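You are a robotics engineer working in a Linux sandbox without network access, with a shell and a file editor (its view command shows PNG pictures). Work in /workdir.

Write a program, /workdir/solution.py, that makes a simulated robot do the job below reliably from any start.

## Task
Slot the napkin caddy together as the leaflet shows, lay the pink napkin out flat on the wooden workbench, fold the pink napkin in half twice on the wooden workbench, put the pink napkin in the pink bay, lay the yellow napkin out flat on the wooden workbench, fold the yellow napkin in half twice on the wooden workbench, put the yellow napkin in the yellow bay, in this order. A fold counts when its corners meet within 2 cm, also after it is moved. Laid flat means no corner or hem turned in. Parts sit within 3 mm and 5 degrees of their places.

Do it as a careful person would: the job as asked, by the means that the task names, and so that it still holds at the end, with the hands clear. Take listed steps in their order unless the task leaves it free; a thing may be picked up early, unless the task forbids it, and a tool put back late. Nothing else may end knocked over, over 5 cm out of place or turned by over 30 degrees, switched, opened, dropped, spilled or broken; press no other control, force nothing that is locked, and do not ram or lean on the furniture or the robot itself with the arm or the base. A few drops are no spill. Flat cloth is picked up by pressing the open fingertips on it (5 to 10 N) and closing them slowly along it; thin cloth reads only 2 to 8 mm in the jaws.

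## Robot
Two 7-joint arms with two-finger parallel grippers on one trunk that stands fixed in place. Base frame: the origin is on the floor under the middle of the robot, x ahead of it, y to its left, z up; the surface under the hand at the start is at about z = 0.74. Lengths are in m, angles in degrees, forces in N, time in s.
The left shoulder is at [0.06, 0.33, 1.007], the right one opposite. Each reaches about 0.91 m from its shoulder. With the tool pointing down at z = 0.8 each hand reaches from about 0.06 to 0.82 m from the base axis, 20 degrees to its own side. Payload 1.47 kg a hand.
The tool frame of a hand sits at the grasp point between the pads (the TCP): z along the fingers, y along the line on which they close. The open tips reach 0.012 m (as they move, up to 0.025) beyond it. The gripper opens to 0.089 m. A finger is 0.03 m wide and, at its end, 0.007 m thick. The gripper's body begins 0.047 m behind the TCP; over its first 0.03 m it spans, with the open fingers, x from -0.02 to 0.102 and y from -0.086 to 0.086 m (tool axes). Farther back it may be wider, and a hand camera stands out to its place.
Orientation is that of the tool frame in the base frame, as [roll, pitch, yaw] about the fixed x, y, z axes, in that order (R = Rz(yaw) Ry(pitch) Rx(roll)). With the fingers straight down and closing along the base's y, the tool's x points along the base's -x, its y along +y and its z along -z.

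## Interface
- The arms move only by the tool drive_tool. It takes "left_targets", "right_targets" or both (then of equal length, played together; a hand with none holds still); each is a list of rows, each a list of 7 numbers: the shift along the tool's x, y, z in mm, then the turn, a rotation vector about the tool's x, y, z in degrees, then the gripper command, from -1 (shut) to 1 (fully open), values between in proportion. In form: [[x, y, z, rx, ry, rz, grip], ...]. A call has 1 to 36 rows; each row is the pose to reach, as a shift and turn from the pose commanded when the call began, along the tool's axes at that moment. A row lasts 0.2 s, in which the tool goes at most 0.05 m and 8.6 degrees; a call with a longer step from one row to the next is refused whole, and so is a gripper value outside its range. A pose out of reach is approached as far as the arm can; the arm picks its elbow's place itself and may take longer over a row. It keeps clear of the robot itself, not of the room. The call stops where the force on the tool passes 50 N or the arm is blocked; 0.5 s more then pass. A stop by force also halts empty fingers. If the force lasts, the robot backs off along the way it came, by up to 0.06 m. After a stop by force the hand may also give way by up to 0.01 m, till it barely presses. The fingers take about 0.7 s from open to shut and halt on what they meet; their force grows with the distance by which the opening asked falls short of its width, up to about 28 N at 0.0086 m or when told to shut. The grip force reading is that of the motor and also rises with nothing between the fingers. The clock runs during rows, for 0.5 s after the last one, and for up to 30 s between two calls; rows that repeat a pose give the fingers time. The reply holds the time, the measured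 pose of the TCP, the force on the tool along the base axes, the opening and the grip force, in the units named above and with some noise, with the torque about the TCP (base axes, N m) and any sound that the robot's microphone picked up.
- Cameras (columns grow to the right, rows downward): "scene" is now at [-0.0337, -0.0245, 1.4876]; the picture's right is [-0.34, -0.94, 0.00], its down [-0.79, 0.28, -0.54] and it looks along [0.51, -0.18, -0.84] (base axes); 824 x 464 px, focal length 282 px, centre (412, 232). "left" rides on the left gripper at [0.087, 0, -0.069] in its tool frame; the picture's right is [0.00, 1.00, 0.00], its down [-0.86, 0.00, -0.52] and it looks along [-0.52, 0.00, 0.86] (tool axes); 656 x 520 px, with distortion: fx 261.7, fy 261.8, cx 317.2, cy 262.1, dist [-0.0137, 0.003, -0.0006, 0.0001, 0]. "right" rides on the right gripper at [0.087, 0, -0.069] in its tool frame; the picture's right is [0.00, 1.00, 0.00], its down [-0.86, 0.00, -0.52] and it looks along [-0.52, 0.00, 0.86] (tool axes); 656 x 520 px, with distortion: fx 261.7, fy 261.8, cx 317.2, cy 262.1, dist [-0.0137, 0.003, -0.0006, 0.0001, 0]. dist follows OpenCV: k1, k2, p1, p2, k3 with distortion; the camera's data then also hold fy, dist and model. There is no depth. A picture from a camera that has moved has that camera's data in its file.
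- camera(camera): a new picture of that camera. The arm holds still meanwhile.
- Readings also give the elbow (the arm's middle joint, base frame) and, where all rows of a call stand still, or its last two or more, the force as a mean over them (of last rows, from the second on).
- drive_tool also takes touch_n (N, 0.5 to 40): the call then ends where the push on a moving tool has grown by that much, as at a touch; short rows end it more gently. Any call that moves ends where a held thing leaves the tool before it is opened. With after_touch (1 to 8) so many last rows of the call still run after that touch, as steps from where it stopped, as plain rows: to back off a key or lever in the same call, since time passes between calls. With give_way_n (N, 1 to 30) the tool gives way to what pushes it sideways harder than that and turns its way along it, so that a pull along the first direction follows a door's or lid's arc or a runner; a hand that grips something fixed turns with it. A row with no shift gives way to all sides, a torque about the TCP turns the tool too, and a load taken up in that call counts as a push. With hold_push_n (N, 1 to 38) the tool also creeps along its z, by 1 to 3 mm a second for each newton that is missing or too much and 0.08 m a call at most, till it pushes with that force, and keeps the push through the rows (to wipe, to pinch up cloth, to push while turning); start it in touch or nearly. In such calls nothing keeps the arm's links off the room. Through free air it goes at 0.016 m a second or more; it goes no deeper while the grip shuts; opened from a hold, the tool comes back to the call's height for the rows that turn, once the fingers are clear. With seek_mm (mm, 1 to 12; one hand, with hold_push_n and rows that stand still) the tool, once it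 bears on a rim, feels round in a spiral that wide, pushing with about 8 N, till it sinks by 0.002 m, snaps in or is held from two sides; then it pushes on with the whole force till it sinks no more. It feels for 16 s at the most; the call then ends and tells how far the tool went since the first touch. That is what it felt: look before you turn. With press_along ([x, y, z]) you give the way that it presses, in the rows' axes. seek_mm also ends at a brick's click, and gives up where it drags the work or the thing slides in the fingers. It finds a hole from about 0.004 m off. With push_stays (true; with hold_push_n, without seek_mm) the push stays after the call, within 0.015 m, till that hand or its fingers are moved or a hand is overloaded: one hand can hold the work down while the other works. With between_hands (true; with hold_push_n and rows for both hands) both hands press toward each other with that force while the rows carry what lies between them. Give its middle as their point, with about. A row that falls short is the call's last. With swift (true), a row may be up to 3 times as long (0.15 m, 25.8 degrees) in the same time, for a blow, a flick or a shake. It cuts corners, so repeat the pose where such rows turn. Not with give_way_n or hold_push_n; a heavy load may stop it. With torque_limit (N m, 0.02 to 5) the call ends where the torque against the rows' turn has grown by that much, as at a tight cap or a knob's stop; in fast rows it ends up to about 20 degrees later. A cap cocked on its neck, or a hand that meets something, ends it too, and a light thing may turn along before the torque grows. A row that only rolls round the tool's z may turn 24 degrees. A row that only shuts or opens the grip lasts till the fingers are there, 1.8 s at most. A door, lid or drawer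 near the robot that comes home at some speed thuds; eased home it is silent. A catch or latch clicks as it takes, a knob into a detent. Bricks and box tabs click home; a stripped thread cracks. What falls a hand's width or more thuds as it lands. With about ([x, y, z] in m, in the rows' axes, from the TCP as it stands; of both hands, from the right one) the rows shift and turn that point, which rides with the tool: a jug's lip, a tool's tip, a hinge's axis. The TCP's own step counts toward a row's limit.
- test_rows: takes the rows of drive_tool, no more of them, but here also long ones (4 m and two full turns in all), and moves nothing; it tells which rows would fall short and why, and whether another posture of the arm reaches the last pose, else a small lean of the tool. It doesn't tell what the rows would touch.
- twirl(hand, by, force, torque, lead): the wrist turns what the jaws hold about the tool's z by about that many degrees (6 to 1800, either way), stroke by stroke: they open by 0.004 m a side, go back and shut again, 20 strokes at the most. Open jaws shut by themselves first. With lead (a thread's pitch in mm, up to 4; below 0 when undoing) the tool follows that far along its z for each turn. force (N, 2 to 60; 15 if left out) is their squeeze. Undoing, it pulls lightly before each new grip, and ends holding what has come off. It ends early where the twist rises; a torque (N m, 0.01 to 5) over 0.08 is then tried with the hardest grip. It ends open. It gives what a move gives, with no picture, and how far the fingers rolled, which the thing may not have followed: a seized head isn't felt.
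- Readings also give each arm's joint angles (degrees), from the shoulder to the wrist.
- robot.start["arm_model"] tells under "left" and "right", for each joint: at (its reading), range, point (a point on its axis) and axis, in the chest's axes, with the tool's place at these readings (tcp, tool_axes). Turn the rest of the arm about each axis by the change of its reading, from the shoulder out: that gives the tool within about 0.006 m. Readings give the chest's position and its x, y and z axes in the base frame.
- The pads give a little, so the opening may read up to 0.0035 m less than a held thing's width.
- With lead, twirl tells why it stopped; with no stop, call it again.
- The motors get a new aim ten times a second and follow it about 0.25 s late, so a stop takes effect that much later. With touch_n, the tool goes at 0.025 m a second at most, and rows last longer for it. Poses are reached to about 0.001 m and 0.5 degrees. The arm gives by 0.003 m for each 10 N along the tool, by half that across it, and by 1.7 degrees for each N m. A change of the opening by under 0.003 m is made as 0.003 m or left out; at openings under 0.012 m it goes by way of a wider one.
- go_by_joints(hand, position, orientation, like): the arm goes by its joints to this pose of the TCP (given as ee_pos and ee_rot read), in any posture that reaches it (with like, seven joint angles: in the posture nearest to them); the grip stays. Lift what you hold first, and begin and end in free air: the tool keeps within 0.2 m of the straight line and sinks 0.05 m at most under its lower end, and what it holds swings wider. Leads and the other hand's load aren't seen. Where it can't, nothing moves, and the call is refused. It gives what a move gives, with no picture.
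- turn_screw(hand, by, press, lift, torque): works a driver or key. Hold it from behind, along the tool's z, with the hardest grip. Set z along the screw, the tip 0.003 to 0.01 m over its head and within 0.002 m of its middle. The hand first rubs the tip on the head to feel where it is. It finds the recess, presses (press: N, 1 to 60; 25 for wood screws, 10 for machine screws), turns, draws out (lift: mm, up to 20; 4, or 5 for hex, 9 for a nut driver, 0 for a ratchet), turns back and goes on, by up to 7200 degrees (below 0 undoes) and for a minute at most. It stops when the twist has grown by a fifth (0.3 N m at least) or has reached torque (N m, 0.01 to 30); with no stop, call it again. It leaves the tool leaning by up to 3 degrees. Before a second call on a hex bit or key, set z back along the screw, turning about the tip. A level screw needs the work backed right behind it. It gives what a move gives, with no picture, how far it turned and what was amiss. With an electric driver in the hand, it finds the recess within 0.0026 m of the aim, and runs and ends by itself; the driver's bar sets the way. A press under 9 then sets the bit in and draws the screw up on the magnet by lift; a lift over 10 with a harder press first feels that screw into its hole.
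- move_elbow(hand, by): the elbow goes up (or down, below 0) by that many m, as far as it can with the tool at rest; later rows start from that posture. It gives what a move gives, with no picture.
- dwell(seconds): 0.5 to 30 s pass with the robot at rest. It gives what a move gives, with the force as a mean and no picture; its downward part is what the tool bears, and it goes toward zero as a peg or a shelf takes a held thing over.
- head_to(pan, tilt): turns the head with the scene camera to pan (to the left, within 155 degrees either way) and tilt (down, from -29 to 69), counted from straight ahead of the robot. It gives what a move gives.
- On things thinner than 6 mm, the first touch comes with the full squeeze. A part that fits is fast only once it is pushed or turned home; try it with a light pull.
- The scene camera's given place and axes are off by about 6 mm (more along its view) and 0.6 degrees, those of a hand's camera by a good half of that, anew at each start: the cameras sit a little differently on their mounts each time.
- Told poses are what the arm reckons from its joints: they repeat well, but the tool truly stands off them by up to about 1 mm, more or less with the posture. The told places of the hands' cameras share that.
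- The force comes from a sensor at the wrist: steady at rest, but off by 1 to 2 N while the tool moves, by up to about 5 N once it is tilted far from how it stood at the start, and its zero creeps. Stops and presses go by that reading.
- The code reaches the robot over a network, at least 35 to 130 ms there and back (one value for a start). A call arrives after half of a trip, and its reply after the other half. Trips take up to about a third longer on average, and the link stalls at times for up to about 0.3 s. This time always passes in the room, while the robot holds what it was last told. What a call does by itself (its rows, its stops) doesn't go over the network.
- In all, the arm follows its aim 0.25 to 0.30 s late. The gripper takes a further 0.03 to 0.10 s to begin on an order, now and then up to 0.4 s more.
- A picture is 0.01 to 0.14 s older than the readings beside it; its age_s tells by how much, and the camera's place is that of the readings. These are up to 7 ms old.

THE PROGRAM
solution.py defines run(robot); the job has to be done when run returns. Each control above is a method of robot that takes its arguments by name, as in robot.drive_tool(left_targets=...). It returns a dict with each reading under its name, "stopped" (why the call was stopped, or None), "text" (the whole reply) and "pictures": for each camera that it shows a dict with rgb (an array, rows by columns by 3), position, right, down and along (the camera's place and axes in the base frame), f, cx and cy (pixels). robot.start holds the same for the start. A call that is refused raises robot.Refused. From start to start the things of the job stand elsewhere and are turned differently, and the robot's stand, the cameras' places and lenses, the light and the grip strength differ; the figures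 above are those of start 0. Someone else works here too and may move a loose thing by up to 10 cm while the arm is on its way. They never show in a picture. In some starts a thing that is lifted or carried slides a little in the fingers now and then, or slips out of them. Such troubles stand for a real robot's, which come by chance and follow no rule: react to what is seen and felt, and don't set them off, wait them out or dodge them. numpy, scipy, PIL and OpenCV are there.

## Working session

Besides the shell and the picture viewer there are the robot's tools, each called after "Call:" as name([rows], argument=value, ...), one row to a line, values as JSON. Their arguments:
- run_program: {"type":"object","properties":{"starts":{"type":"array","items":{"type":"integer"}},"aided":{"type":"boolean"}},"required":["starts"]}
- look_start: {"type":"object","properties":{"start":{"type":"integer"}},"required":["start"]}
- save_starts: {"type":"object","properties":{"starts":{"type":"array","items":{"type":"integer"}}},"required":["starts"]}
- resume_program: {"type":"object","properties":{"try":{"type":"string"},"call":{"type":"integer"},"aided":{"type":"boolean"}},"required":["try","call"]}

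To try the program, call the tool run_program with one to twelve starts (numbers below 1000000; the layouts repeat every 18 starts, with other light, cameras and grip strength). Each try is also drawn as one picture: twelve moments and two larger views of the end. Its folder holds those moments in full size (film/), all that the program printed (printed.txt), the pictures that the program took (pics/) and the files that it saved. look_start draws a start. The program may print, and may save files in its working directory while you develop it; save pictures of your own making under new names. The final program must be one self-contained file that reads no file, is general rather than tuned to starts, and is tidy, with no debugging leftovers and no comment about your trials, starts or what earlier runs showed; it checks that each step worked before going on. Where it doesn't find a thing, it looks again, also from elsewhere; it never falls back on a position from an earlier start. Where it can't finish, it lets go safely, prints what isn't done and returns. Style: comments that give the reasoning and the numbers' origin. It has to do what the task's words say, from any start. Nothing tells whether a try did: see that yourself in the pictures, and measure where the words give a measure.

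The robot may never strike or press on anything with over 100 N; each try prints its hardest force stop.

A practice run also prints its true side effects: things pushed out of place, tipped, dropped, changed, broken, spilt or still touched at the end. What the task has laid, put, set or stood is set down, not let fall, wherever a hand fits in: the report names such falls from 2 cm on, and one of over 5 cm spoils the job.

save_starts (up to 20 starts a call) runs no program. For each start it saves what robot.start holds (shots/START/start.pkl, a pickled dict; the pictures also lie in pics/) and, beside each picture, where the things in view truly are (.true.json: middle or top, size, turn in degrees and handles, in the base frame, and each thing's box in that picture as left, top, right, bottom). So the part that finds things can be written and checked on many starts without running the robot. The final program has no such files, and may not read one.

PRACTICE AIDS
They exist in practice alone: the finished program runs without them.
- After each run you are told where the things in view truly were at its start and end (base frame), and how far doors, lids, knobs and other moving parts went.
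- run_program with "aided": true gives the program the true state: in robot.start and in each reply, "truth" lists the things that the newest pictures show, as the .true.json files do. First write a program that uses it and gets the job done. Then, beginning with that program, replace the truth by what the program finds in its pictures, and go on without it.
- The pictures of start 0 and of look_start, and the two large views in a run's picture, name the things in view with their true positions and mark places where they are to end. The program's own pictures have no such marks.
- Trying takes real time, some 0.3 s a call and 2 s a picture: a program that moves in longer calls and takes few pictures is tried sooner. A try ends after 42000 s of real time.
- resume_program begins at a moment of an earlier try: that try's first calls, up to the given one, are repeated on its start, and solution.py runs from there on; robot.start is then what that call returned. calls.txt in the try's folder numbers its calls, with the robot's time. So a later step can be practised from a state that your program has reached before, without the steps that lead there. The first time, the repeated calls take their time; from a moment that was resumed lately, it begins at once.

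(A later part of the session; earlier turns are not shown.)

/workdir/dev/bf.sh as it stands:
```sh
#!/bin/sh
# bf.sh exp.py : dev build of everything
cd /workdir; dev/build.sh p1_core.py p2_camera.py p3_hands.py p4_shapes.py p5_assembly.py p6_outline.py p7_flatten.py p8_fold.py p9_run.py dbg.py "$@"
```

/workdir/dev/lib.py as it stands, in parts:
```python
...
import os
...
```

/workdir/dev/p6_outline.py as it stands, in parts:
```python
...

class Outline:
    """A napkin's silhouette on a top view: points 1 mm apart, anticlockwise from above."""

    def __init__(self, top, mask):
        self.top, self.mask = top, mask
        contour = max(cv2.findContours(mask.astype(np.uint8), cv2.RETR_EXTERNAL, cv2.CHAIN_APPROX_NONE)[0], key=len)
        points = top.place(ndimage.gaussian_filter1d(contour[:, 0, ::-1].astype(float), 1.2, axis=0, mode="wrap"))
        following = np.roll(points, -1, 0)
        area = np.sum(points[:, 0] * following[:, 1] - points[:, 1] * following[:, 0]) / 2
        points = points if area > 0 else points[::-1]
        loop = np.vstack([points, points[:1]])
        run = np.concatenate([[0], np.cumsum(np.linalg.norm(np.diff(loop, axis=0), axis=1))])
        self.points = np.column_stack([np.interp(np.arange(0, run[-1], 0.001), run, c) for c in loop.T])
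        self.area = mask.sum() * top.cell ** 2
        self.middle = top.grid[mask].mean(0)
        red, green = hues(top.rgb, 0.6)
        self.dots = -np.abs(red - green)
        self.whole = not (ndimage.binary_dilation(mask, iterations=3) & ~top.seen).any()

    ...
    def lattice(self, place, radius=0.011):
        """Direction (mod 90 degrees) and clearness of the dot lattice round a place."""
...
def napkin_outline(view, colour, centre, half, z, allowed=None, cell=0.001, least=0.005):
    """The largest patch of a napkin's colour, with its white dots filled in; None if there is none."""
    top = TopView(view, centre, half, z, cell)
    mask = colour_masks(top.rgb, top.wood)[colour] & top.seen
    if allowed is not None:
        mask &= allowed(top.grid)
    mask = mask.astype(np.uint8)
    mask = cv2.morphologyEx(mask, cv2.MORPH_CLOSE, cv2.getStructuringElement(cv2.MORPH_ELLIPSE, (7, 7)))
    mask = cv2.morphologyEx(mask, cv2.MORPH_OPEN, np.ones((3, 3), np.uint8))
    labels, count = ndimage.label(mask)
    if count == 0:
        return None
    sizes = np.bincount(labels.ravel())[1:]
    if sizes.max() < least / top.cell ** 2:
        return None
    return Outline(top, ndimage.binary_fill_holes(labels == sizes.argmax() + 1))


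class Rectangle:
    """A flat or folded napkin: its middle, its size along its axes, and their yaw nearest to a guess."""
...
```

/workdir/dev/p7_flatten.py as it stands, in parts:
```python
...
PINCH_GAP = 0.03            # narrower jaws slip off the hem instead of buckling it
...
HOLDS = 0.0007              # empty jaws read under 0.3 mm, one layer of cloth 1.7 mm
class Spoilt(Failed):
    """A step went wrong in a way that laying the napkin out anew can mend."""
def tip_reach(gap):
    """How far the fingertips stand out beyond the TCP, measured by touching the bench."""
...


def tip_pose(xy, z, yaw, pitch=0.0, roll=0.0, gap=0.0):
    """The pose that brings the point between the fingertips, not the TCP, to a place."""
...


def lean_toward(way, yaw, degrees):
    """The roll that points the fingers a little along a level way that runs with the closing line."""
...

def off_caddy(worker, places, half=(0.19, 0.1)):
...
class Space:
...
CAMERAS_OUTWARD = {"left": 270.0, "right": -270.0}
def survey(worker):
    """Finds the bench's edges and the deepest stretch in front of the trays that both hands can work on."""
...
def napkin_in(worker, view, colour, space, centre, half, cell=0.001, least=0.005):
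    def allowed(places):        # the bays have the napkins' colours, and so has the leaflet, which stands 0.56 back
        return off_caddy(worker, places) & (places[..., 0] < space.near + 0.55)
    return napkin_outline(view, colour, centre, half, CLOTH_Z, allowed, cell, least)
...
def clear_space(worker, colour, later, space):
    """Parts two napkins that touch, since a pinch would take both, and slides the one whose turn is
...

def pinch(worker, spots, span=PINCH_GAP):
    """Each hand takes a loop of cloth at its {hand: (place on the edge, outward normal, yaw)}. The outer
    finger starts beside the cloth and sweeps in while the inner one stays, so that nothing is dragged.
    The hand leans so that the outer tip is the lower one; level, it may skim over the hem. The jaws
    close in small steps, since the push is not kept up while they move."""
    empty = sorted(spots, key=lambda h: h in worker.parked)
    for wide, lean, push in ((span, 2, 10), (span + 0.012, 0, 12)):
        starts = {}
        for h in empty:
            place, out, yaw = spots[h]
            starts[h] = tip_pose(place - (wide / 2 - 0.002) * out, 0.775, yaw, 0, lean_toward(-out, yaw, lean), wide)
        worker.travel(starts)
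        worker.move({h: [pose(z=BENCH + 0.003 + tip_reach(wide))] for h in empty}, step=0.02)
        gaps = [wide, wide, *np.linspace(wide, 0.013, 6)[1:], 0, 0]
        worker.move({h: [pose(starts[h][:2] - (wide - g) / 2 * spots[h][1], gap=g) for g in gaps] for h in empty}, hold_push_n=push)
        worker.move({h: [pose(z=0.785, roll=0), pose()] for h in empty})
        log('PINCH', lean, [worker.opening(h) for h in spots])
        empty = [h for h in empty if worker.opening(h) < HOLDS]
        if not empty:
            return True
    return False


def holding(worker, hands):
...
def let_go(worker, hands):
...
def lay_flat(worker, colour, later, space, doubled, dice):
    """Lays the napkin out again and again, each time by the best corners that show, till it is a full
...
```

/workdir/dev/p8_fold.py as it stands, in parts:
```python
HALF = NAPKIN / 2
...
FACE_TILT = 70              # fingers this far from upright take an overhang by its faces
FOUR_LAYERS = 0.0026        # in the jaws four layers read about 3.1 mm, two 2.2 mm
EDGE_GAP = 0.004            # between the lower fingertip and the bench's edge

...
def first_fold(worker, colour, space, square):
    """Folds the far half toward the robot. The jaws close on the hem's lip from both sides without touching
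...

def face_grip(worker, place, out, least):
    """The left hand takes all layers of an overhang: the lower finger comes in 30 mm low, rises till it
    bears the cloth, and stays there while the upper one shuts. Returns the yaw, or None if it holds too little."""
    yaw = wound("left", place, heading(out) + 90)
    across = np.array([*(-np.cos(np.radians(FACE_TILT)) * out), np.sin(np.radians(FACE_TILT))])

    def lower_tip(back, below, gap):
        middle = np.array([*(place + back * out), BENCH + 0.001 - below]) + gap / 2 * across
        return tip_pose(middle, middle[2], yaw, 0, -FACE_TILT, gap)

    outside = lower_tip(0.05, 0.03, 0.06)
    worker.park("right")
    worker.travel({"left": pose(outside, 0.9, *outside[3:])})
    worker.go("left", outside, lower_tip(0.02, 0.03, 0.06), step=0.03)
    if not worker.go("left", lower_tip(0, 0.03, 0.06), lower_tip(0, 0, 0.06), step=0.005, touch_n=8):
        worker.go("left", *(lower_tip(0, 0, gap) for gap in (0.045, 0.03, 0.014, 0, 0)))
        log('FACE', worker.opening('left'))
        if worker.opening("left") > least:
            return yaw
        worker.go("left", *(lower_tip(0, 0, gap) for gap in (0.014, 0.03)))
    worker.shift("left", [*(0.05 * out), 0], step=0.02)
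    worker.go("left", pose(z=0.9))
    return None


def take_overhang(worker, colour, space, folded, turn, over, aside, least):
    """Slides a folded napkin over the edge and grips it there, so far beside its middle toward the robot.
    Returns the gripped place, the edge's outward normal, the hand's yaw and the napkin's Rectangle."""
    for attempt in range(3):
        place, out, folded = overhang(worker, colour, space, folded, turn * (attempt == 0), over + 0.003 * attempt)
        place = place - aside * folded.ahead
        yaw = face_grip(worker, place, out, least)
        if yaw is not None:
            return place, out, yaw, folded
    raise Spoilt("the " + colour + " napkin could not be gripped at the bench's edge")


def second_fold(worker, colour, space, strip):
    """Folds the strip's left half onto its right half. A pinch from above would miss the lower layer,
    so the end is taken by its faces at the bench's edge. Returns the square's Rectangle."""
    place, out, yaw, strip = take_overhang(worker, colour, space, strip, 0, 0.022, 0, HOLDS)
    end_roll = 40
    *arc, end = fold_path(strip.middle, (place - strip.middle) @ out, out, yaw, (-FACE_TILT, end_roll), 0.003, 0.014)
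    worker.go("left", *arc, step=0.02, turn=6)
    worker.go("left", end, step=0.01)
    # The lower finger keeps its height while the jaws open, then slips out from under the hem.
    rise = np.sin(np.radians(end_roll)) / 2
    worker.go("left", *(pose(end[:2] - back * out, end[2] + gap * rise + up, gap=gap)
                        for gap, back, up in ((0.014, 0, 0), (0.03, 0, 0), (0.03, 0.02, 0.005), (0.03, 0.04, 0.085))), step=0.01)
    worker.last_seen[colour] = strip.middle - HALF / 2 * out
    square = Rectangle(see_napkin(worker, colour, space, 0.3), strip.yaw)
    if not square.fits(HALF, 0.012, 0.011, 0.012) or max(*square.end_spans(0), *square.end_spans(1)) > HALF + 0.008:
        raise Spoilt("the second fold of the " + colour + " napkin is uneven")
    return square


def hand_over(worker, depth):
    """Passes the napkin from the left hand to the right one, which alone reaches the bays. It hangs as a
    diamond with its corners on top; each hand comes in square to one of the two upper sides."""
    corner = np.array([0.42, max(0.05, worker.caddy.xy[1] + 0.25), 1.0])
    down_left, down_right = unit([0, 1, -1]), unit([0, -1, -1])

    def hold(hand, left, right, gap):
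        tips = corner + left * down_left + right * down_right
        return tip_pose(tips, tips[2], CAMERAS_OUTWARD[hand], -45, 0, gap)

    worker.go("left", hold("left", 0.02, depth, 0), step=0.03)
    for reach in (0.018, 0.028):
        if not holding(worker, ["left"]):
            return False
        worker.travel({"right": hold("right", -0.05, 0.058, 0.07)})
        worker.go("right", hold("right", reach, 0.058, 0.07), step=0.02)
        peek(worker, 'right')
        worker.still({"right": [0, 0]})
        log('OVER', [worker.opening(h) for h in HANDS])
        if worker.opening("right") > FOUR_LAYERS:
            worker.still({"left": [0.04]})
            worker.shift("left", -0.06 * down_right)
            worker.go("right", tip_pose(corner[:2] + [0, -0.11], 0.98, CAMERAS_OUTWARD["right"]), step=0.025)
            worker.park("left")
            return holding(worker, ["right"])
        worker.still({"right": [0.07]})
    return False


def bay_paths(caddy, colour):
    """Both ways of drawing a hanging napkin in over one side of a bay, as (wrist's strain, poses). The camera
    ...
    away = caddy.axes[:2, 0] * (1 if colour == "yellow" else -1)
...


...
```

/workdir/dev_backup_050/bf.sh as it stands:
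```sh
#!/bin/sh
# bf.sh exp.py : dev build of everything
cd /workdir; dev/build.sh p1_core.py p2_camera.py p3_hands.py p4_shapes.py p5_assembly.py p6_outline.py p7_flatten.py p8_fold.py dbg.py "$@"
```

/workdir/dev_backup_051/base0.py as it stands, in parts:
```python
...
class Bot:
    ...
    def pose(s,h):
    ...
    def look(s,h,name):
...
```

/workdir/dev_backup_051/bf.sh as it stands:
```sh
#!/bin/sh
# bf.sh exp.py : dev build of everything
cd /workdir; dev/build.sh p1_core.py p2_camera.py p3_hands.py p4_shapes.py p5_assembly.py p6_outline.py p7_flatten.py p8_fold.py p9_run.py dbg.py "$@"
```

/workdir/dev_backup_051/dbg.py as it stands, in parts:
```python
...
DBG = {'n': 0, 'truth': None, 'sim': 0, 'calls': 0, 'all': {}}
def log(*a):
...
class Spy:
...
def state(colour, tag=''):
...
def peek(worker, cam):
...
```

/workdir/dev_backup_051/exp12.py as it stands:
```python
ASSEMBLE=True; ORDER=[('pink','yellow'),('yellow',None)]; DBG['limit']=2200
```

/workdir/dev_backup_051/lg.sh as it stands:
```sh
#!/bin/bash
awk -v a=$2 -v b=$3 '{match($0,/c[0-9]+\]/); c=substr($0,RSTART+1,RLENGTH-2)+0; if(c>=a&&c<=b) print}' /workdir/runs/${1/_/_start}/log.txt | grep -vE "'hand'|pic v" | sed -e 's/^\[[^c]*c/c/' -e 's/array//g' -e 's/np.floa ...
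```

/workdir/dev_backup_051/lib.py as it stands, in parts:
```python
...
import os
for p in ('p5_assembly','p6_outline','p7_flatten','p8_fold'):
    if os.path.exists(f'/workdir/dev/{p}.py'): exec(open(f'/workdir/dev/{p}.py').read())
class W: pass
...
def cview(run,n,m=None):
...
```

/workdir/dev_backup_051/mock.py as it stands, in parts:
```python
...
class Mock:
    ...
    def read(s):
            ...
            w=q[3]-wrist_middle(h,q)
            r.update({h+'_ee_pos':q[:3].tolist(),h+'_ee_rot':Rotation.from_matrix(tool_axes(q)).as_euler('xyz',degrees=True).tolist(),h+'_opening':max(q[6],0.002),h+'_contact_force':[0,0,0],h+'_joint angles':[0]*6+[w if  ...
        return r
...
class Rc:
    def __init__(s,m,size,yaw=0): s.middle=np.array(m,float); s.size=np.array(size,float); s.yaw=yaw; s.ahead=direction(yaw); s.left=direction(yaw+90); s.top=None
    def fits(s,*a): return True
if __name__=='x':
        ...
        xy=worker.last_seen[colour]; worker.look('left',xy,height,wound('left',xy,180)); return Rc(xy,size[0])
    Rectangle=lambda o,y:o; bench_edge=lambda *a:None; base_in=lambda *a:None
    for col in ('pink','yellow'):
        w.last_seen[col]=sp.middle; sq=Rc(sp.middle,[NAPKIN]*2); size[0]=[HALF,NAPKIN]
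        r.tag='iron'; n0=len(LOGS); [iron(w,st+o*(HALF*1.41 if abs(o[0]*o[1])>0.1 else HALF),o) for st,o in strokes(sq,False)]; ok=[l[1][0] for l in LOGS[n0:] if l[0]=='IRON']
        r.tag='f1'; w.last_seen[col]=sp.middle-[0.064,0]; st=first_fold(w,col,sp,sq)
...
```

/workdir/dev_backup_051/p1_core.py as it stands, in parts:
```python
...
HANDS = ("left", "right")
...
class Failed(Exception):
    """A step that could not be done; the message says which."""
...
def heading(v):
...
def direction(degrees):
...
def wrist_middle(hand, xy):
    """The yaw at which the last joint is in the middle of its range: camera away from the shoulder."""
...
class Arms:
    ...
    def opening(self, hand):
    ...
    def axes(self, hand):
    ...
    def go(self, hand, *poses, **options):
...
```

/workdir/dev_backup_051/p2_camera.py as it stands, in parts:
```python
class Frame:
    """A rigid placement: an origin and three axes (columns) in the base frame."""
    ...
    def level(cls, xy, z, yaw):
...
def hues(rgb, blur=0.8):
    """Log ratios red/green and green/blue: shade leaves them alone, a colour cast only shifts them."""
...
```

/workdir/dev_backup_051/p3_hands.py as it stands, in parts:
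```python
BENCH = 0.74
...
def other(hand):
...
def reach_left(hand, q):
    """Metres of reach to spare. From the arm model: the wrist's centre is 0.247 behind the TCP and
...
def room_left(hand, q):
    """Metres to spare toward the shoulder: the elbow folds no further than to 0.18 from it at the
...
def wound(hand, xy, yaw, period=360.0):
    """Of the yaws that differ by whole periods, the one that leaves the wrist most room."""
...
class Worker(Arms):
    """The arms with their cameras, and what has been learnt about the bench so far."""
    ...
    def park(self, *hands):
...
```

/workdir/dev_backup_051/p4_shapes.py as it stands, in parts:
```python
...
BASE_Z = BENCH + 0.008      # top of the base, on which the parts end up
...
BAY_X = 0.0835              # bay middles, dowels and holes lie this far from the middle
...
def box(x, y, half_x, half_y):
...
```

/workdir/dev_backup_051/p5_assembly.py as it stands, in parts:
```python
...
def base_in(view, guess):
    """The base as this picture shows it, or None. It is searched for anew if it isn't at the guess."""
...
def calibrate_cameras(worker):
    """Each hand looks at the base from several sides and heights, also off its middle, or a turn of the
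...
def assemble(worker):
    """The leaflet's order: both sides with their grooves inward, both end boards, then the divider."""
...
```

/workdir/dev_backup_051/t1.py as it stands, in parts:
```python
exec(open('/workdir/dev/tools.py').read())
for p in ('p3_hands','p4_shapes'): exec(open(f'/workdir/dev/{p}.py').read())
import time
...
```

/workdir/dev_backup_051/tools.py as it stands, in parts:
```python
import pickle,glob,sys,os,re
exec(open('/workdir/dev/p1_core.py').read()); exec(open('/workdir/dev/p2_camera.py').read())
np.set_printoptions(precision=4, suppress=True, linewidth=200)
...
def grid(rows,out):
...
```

View /workdir/dev/v.png

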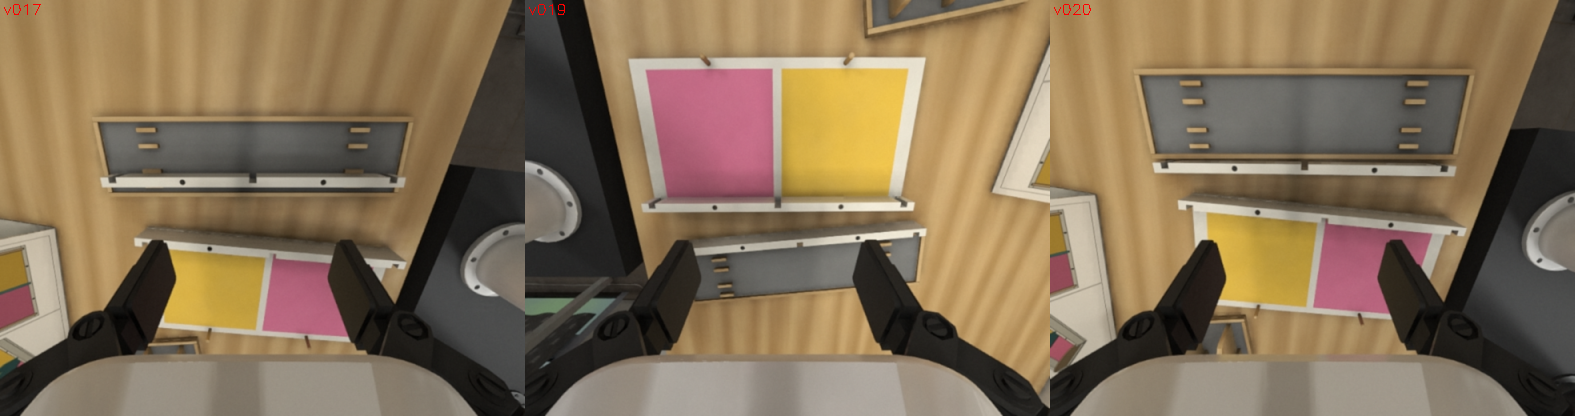

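```bash
cd /workdir && cat > dev/ed.py <<'EOF'
def sub(path, old, new):
    s=open(path).read(); assert s.count(old)==1,(path,old,s.count(old)); open(path,'w').write(s.replace(old,new))
def between(path, a, b, new):
    s=open(path).read(); i=s.index(a); j=s.index(b,i) if b else len(s); open(path,'w').write(s[:i]+new+s[j:])
P1,P2,P3,P4,P5,P6,P7,P8,P9=['/workdir/dev/'+n+'.py' for n in ('p1_core','p2_camera','p3_hands','p4_shapes','p5_assembly','p6_outline','p7_flatten','p8_fold','p9_run')]
EOF
python3 - <<'EOF'
exec(open('/workdir/dev/ed.py').read())
sub(P6,'mask &= allowed(top.grid)','mask &= allowed(top)')
sub(P7,'''    def allowed(places):        # the bays have the napkins' colours, and so has the leaflet, which stands 0.56 back
        return off_caddy(worker, places) & (places[..., 0] < space.near + 0.55)''','''    def allowed(top):           # the bays have the napkins' colours, and so has the leaflet, which stands 0.56 back
        return off_caddy(worker, top.grid) & (top.grid[..., 0] < space.near + 0.55)''')
sub(P7,'def pinch(worker, spots, span=PINCH_GAP):','def pinch(worker, spots, span=PINCH_GAP, floor=BENCH):')
sub(P7,'tip_pose(place - (wide / 2 - 0.002) * out, 0.775, yaw,','tip_pose(place - (wide / 2 - 0.002) * out, floor + 0.035, yaw,')
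sub(P7,'{h: [pose(z=BENCH + 0.003 + tip_reach(wide))] for h in empty}','{h: [pose(z=floor + 0.003 + tip_reach(wide))] for h in empty}')
sub(P7,'{h: [pose(z=0.785, roll=0), pose()] for h in empty}','{h: [pose(z=floor + 0.045, roll=0), pose()] for h in empty}')
sub(P8,'''FOUR_LAYERS = 0.0026        # in the jaws four layers read about 3.1 mm, two 2.2 mm
''','''# In the jaws two layers read about 2.3 mm and four 3.1 mm; more than that means a corner is turned in.
TWO_LAYERS, FOUR_LAYERS = (HOLDS, 0.0032), (0.0026, 0.0039)
''')
sub(P8,'def face_grip(worker, place, out, least):','def face_grip(worker, place, out, layers):')
sub(P8,'or None if it holds too little.','or None if the jaws read amiss.')
sub(P8,'if worker.opening("left") > least:','if layers[0] < worker.opening("left") < layers[1]:')
sub(P8,'aside, least):','aside, layers):'); sub(P8,'place, out, least)\n        if yaw','place, out, layers)\n        if yaw')
sub(P8,'0.022, 0, HOLDS)','0.022, 0, TWO_LAYERS)')
sub(P8,'worker.opening("right") > FOUR_LAYERS:','worker.opening("right") > FOUR_LAYERS[0]:')
between(P8,'def bay_paths(',None,'''def bay_of(caddy, colour):
    """A bay's middle, and the way from the divider to it."""
    away = caddy.axes[:2, 0] * (1 if colour == "yellow" else -1)
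    return caddy.xy + BAY_X * away, away


def bay_path(caddy, colour):
    """The way of drawing a hanging napkin in over one side of its bay that strains the wrist least, or None.
    The camera stays off the divider, and the fingers point back at the napkin, as they did when they took it."""
    middle, away = bay_of(caddy, colour)
    middle = middle - 0.006 * away          # the napkin is held that far beside its middle
    options = []
    for side, winding in itertools.product((90, -90), (0, -360)):
        yaw = heading(-away) + winding
        ahead = direction(yaw + side)
        path = [tip_pose(middle + along * ahead, z, yaw, 0, lean_toward(-ahead, yaw, tilt)) for along, z, tilt in (
            (-0.16, 0.98, 0), (-0.16, 0.9, 0), (-0.12, 0.86, 0), (-0.07, 0.82, 8), (-0.01, 0.79, 16), (0.038, 0.768, 16))]
        if all(reach_left("right", q) > 0.005 and room_left("right", q) > 0.005 for q in path):
            strain = max(150, *(abs(q[3] - wrist_middle("right", q)) for q in path))
            options.append((strain + (ahead[1] > 0), len(options), path))
    return min(options)[2] if options else None


def lay_in_bay(worker, colour):
    """Looks at the caddy on the way, then lays down what the right hand holds. Returns whether it could."""
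    path = bay_path(worker.caddy, colour)
    if path:
        worker.go("right", tip_pose((worker.caddy.xy + path[0][:2]) / 2, 0.99, path[0][3]), pose(), pose(), step=0.025)
        worker.caddy = base_in(worker.view("right"), worker.caddy) or worker.caddy
        path = bay_path(worker.caddy, colour)
        log('BAY', worker.caddy.origin, worker.caddy.yaw, path and path[-1])
    if not path or not holding(worker, ["right"]):
        return False
    worker.go("right", *path, step=0.025)
    peek(worker, 'right')
    worker.go("right", pose(gap=0.014), pose(gap=0.028), pose(z=0.88), step=0.02)
    return True


def napkin_in_bay(worker, colour, height):
    """The outline of what lies in a bay, or None. The floor has the napkin's colour, but it is a quarter darker and has no dots."""
    middle, _ = bay_of(worker.caddy, colour)

    def bright(top):
        red = ndimage.gaussian_filter(top.rgb[..., 0].astype(float), 1)
        return red > 0.8 * np.median(red[np.linalg.norm(top.grid - middle, axis=2) < 0.05])

    view = worker.look("right", middle, height, wound("right", middle, worker.caddy.yaw + 90, 180))
    outline = napkin_outline(view, colour, middle, 0.13, BASE_Z + 0.007, bright, least=0.002)
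    state(colour, 'INBAY')
    return outline if outline and max(outline.lattice(outline.middle + step)[1] for step in box(0, 0, 0.02, 0.02)) > 0.2 else None


def put_in_bay(worker, colour, space, square):
    """Takes the folded napkin by all four layers close to its corners, so that they stay together, and lays
    it in its bay. If it does not lie there as a square, it is taken out again."""
    over = 0.019
    place, out, yaw, square = take_overhang(worker, colour, space, square, -90, over, HALF / 2 - 0.02, FOUR_LAYERS)
    # The hand comes upright only as the napkin does, since a bend at the jaws would stagger the layers.
    worker.go("left", *(tip_pose(place - back * out, z, yaw, 0, roll) for back, z, roll in (
        (0.005, 0.765, -65), (0.02, 0.8, -45), (0.05, 0.84, -22), (0.08, 0.88, 0))), step=0.022)
    if hand_over(worker, over - EDGE_GAP) and lay_in_bay(worker, colour):
        middle, away = bay_of(worker.caddy, colour)
        for height in (0.3, 0.24):
            outline = napkin_in_bay(worker, colour, height)
            if outline and np.linalg.norm(outline.middle - middle) < 0.025 and Rectangle(outline, worker.caddy.yaw).fits(HALF, 0.016, 0.014, 0.025):
                return
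        if outline:
            yaw = wound("right", middle, heading(-away))
            across = direction(yaw + 90)
            pinch(worker, {"right": (middle + (np.clip((outline.middle - middle) @ across, -0.02, 0.02) + 0.02) * across, across, yaw)}, 0.04, BASE_Z + 0.006)
    set_down(worker, colour, space)
    raise Spoilt("the " + colour + " napkin did not get into its bay folded")


def set_down(worker, colour, space):
    """Whatever cloth a hand still holds is laid on the bare bench; it may hang 0.27 below the fingertips."""
    for hand in HANDS:
        if worker.gap[hand] == 0 and holding(worker, [hand]):
            worker.park(other(hand))
            worker.go(hand, pose(z=1.12), pose(space.middle - [0.04, 0], 1.12, CAMERAS_OUTWARD[hand], 0, 0), pose(space.middle + [0.04, 0], 0.785), step=0.03)
            worker.last_seen[colour] = space.middle
            let_go(worker, [hand])
''')
open(P9,'w').write('''

def stow_napkin(worker, colour, later):
    """One napkin's three steps. After a step that went wrong it is laid out anew."""
    dice = np.random.default_rng(0)
    space = survey(worker)
    if later:
        clear_space(worker, colour, later, space)
    for attempt in range(6):
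        try:
            square = lay_flat(worker, colour, later, space, attempt > 0, dice)
            state(colour, 'FLAT')
            strip = first_fold(worker, colour, space, square)
            state(colour, 'FOLD1')
            square = second_fold(worker, colour, space, strip)
            state(colour, 'FOLD2')
            put_in_bay(worker, colour, space, square)
            return
        except Spoilt as trouble:
            log('SPOILT', trouble)
            reason = trouble
    raise Failed(reason)


def run(robot):
    robot = Spy(robot)
    worker = Worker(robot)
    try:
        calibrate_cameras(worker)
        if ASSEMBLE:
            assemble(worker)
        for colour, later in ORDER:
            DBG['colour'] = colour
            stow_napkin(worker, colour, later)
    except Failed as trouble:
        log('FAILED', trouble)
        print("Not done:", trouble)
    DBG['limit'] = 1e9
    worker.park(*HANDS)
''')
EOF
cat > dev/b2.py <<'EOF'
exec(open('/workdir/dev/lib.py').read())
for r,n,col in [(101,75,'pink'),(101,90,'yellow'),(106,59,'pink'),(106,75,'yellow'),(90,67,'pink'),(90,82,'yellow'),(93,57,'pink'),(93,92,'yellow'),(91,61,'pink'),(91,96,'yellow'),(95,64,'pink'),(95,79,'yellow'),(98,52,'pink'),(98,69,'yellow'),(101,75,'yellow'),(106,59,'yellow'),(93,57,'yellow')]:
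    run=f'runs/051_start{r}'; d=cview(run,n); v=d['view']
    l=[x for x in open(run+'/log.txt') if ' BAY ' in x][-1]; a=[float(x) for x in re.findall(r'-?[\d.]+(?:e-?\d+)?',l.split('BAY')[1])]
    w=W(); w.caddy=Frame.level(a[:2],BASE_Z,a[3]); w.look=lambda *a:v
    o=napkin_in_bay(w,col,0.3); m=bay_of(w.caddy,col)[0]
    if o is None: print(r,col,None); continue
    R=Rectangle(o,a[3]); print(r,col,((o.middle-m)*1000).round(),(R.size*1000).round(),(R.gaps*1000).round(),round(R.bulge*1000),round(R.dent*1000),R.fits(HALF,0.016,0.014,0.025),[round(o.lattice(o.middle+s)[1],2) for s in box(0,0,.02,.02)])
EOF
python3 dev/b2.py
sed -i 's/strokes(sq,False)/strokes(sq,True,False)/; s/^    Rectangle=lambda o,y:o;/    napkin_in_bay=lambda w,c,h:Rc(bay_of(w.caddy,c)[0],[HALF]*2); Rectangle=lambda o,y:o;/; s/    def fits(s,\*a): return True/    def fits(s,*a): return True\n    def end_spans(s,a): return np.array([0.127]*2)/; s/max(q\[6\],0.002)/max(q[6],0.003)/' dev/mock.py; python3 dev/mock.py 2>&1 | sed -e 's/array//g; s/np.float64//g; s/  */ /g' | cut -c1-330
```

```text
101 pink [2. 2.] [133. 126.] [ 8.  1. 13.  1.] 5 7 True [np.float64(0.42), np.float64(0.42), np.float64(0.41), np.float64(0.42)]
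101 yellow [4. 5.] [127. 125.] [1. 8. 2. 3.] 7 28 False [np.float64(0.44), np.float64(0.42), np.float64(0.41), np.float64(0.42)]
106 pink [7. 3.] [132. 122.] [ 0. 15.  2.  2.] 6 33 False [np.float64(0.42), np.float64(0.44), np.float64(0.41), np.float64(0.42)]
106 yellow [ 3. -2.] [140. 125.] [ 0. 13. 15.  1.] 2 14 True [np.float64(0.44), np.float64(0.44), np.float64(0.43), np.float64(0.43)]
90 pink [  1. -34.] [128. 178.] [4. 2. 5. 0.] 18 7 False [np.float64(0.39), np.float64(0.37), np.float64(0.41), np.float64(0.39)]
90 yellow [1. 2.] [130. 126.] [ 5.  0. 12.  2.] 6 6 True [np.float64(0.42), np.float64(0.43), np.float64(0.38), np.float64(0.38)]
93 pink [4. 4.] [123. 125.] [0. 8. 2. 2.] 4 7 True [np.float64(0.42), np.float64(0.43), np.float64(0.43), np.float64(0.4)]
93 yellow [3. 1.] [127. 124.] [2. 5. 4. 3.] 8 4 True [np.float64(0.43), np.float64(0.42), np.float64(0.27), np.float64(0.28)]
91 pink [ 3. -1.] [129. 126.] [1. 7. 1. 3.] 6 4 True [np.float64(0.41), np.float64(0.4), np.float64(0.41), np.float64(0.41)]
91 yellow [1. 1.] [127. 126.] [6. 5. 2. 3.] 2 9 True [np.float64(0.44), np.float64(0.42), np.float64(0.42), np.float64(0.42)]
95 pink [4. 4.] [135. 120.] [ 1. 16.  2.  3.] 6 38 False [np.float64(0.45), np.float64(0.44), np.float64(0.32), np.float64(0.38)]
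95 yellow [-1.  7.] [137. 126.] [ 7.  0. 20.  3.] 11 10 True [np.float64(0.44), np.float64(0.45), np.float64(0.44), np.float64(0.44)]
98 pink [4. 3.] [123. 124.] [2. 6. 2. 4.] 5 8 True [np.float64(0.4), np.float64(0.4), np.float64(0.41), np.float64(0.39)]
98 yellow [2. 2.] [138. 127.] [ 7. 10. 16.  2.] 8 13 True [np.float64(0.43), np.float64(0.42), np.float64(0.41), np.float64(0.41)]
101 yellow None
106 yellow None
93 yellow None
0 0 ['l', 'l', 'l', 'l', 'l', 'l', 'l', 'l'] {('baypink', 'right', 'wrist'): ((-9.421), ([ 0.395, -0.345, 0.88 , -360. , 0. , 16. , 0.028])), ('iron', 'right', 'wrist'): ((-9.421), ([ 0.395, -0.345, 0.93 , -360. , 0. , 16. , 0.028]))}
1 0 ['l', 'l', 'l', 'l', 'l', 'l', 'l', 'l'] {('baypink', 'right', 'wrist'): ((-12.835), ([ 0.395, -0.335, 0.88 , 0. , 0. , -16. , 0.028])), ('iron', 'right', 'wrist'): ((-12.835), ([ 0.395, -0.335, 0.93 , 0. , 0. , -16. , 0.028]))}
2 0 ['l', 'l', 'l', 'l', 'l', 'l', 'l', 'l'] {}
3 0 ['l', 'l', 'l', 'l', 'l', 'l', 'l', 'l'] {}
4 -2 ['l', 'l', 'l', 'l', 'l', 'l', 'l', 'l'] {('baypink', 'right', 'wrist'): ((-5.294), ([ 0.459, -0.297, 0.88 , -2. , 0. , -16. , 0.028])), ('iron', 'right', 'wrist'): ((-5.294), ([ 0.459, -0.297, 0.93 , -2. , 0. , -16. , 0.028]))}
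5 0 ['l', 'l', 'l', 'l', 'l', 'l', 'l', 'l'] {('baypink', 'right', 'wrist'): ((-12.835), ([ 0.395, -0.335, 0.88 , 0. , 0. , -16. , 0.028])), ('iron', 'right', 'wrist'): ((-12.835), ([ 0.395, -0.335, 0.93 , 0. , 0. , -16. , 0.028]))}
6 0 ['l', 'l', 'l', 'l', 'l', 'l', 'l', 'l'] {('baypink', 'right', 'wrist'): ((-12.835), ([ 0.395, -0.335, 0.88 , 0. , 0. , -16. , 0.028])), ('iron', 'right', 'wrist'): ((-12.835), ([ 0.395, -0.335, 0.93 , 0. , 0. , -16. , 0.028]))}
7 0 ['l', 'l', 'l', 'l', 'l', 'l', 'l', 'l'] {('baypink', 'right', 'wrist'): ((-4.342), ([ 0.395, -0.285, 0.88 , 0. , 0. , -16. , 0.028])), ('iron', 'right', 'wrist'): ((-4.342), ([ 0.395, -0.285, 0.93 , 0. , 0. , -16. , 0.028]))}
8 -5 ['l', 'l', 'l', 'l', 'l', 'l', 'l', 'l'] {}
9 2 ['l', 'l', 'l', 'l', 'l', 'l', 'l', 'l'] {('baypink', 'right', 'wrist'): ((-6.583), ([ 0.478, -0.276, 0.792, 2. , 0. , -16. , 0. ])), ('iron', 'right', 'wrist'): ((-6.583), ([ 0.478, -0.276, 0.905, 2. , 0. , -16. , 0.028]))}
10 0 ['l', 'l', 'l', 'l', 'l', 'l', 'l', 'l'] {('baypink', 'right', 'wrist'): ((-3.021), ([ 0.346, -0.285, 0.88 , 0. , 0. , -16. , 0.028])), ('iron', 'right', 'wrist'): ((-3.021), ([ 0.346, -0.285, 0.93 , 0. , 0. , -16. , 0.028]))}
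11 183 ['l', 'l', 'l', 'l', 'l', 'l', 'l', 'l'] {('bayyellow', 'right', 'wrist'): ((-16.06), ([ 0.324, -0.335, 0.88 , 3. , 0. , -16. , 0.028]))}
12 -12 ['l', 'l', 'l', 'l', 'l', 'l', 'l', 'l'] {('baypink', 'right', 'wrist'): ((-19.381), ([ 0.382, -0.356, 0.792, -372. , 0. , 16. , 0. ])), ('iron', 'right', 'wrist'): ((-19.381), ([ 0.382, -0.356, 0.905, -372. , 0. , 16. , 0.028]))}
13 0 ['l', 'l', 'l', 'l', 'l', 'l', 'l', 'l'] {}
14 0 ['l', 'l', 'l', 'l', 'l', 'l', 'l', 'l'] {('baypink', 'right', 'wrist'): ((-5.326), ([ 0.446, -0.285, 0.792, 0. , 0. , -16. , 0. ])), ('iron', 'right', 'wrist'): ((-5.326), ([ 0.446, -0.285, 0.905, 0. , 0. , -16. , 0.028]))}
15 0 ['l', 'l', 'l', 'l', 'l', 'l', 'l', 'l'] {('baypink', 'right', 'wrist'): ((-12.835), ([ 0.395, -0.335, 0.88 , 0. , 0. , -16. , 0.028])), ('iron', 'right', 'wrist'): ((-12.835), ([ 0.395, -0.335, 0.93 , 0. , 0. , -16. , 0.028]))}
16 0 ['l', 'l', 'l', 'l', 'l', 'l', 'l', 'l'] {('baypink', 'right', 'wrist'): ((-3.021), ([ 0.346, -0.285, 0.88 , 0. , 0. , -16. , 0.028])), ('iron', 'right', 'wrist'): ((-3.021), ([ 0.346, -0.285, 0.93 , 0. , 0. , -16. , 0.028]))}
17 0 ['l', 'l', 'l', 'l', 'l', 'l', 'l', 'l'] {('baypink', 'right', 'wrist'): ((-3.021), ([ 0.346, -0.285, 0.88 , 0. , 0. , -16. , 0.028])), ('iron', 'right', 'wrist'): ((-3.021), ([ 0.346, -0.285, 0.93 , 0. , 0. , -16. , 0.028]))}
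```

```bash
cd /workdir && python3 - <<'EOF'
exec(open('/workdir/dev/ed.py').read())
between(P8,'def napkin_in_bay(','def put_in_bay(','''def dotted(top):
    """Where a top view shows the napkins' dots: small spots that are at least 8 % paler than the cloth round them."""
    pale = ndimage.gaussian_filter(paleness(top.rgb), 1)
    labels, _ = ndimage.label(ndimage.white_tophat(pale, size=7) > 0.08)
    sizes = np.bincount(labels.ravel())
    near = ndimage.distance_transform_edt(~((sizes > 4) & (sizes < 60))[labels]) < 8
    return ndimage.distance_transform_edt(near) > 6


def napkin_in_bay(worker, colour, height):
    """The outline of what lies in a bay, or None. Only the dots tell it from the floor."""
    middle, _ = bay_of(worker.caddy, colour)
    view = worker.look("right", middle, height, wound("right", middle, worker.caddy.yaw + 90, 180))
    state(colour, 'INBAY')
    return napkin_outline(view, colour, middle, 0.13, BASE_Z + 0.007, dotted, least=0.002)


''')
sub(P6,'''        red, green = hues(top.rgb, 0.6)
        self.dots = -np.abs(red - green)
''','''        self.dots = paleness(top.rgb)
''')
sub(P6,'class Outline:','''def paleness(rgb):
    """Peaks on the white dots of either napkin, whatever the shade."""
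    red, green = hues(rgb, 0.6)
    return -np.abs(red - green)


class Outline:''')
s=open('/workdir/dev/b2.py').read().replace(",[round(o.lattice(o.middle+s)[1],2) for s in box(0,0,.02,.02)])",")"); open('/workdir/dev/b2.py','w').write(s)
EOF
python3 dev/b2.py
```

```text
101 pink [-2. -1.] [136. 130.] [14.  3.  4.  0.] 7 6 True
101 yellow [0. 2.] [129. 127.] [3. 9. 1. 5.] 4 5 True
106 pink [5. 0.] [138. 132.] [ 6. 12.  8.  3.] 4 9 True
106 yellow [-5. -2.] [126. 127.] [8. 3. 2. 7.] 5 4 True
90 pink [  2. -32.] [137. 182.] [9. 3. 3. 1.] 10 10 False
90 yellow [-0.  5.] [128. 130.] [6. 5. 5. 2.] 3 6 True
93 pink [2. 5.] [130. 128.] [0. 5. 7. 1.] 11 14 True
93 yellow [1. 3.] [128. 123.] [1. 5. 4. 6.] 4 13 True
91 pink [ 2. -1.] [131. 128.] [3. 5. 3. 5.] 4 4 True
91 yellow [ 0. -0.] [132. 125.] [4. 1. 5. 2.] 3 6 True
95 pink [-1.  1.] [130. 129.] [3. 3. 5. 8.] 2 5 True
95 yellow [-4.  7.] [128. 128.] [8. 4. 2. 6.] 5 7 True
98 pink [0. 2.] [133. 127.] [3. 3. 4. 5.] 3 4 True
98 yellow [-2.  1.] [125. 127.] [3. 5. 2. 4.] 10 11 True
101 yellow None
106 yellow None
93 yellow None
```

```bash
cd /workdir && sed -i 's/fits(HALF, 0.016, 0.014, 0.025)/fits(HALF, 0.016, 0.02, 0.025)/' dev/p8_fold.py && dev/bf.sh exp12.py && python3 -m pyflakes solution.py 2>&1 | head; python3 -c "import ast;ast.parse(open('solution.py').read())"
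```

```text
python3.13: No module named pyflakes
```

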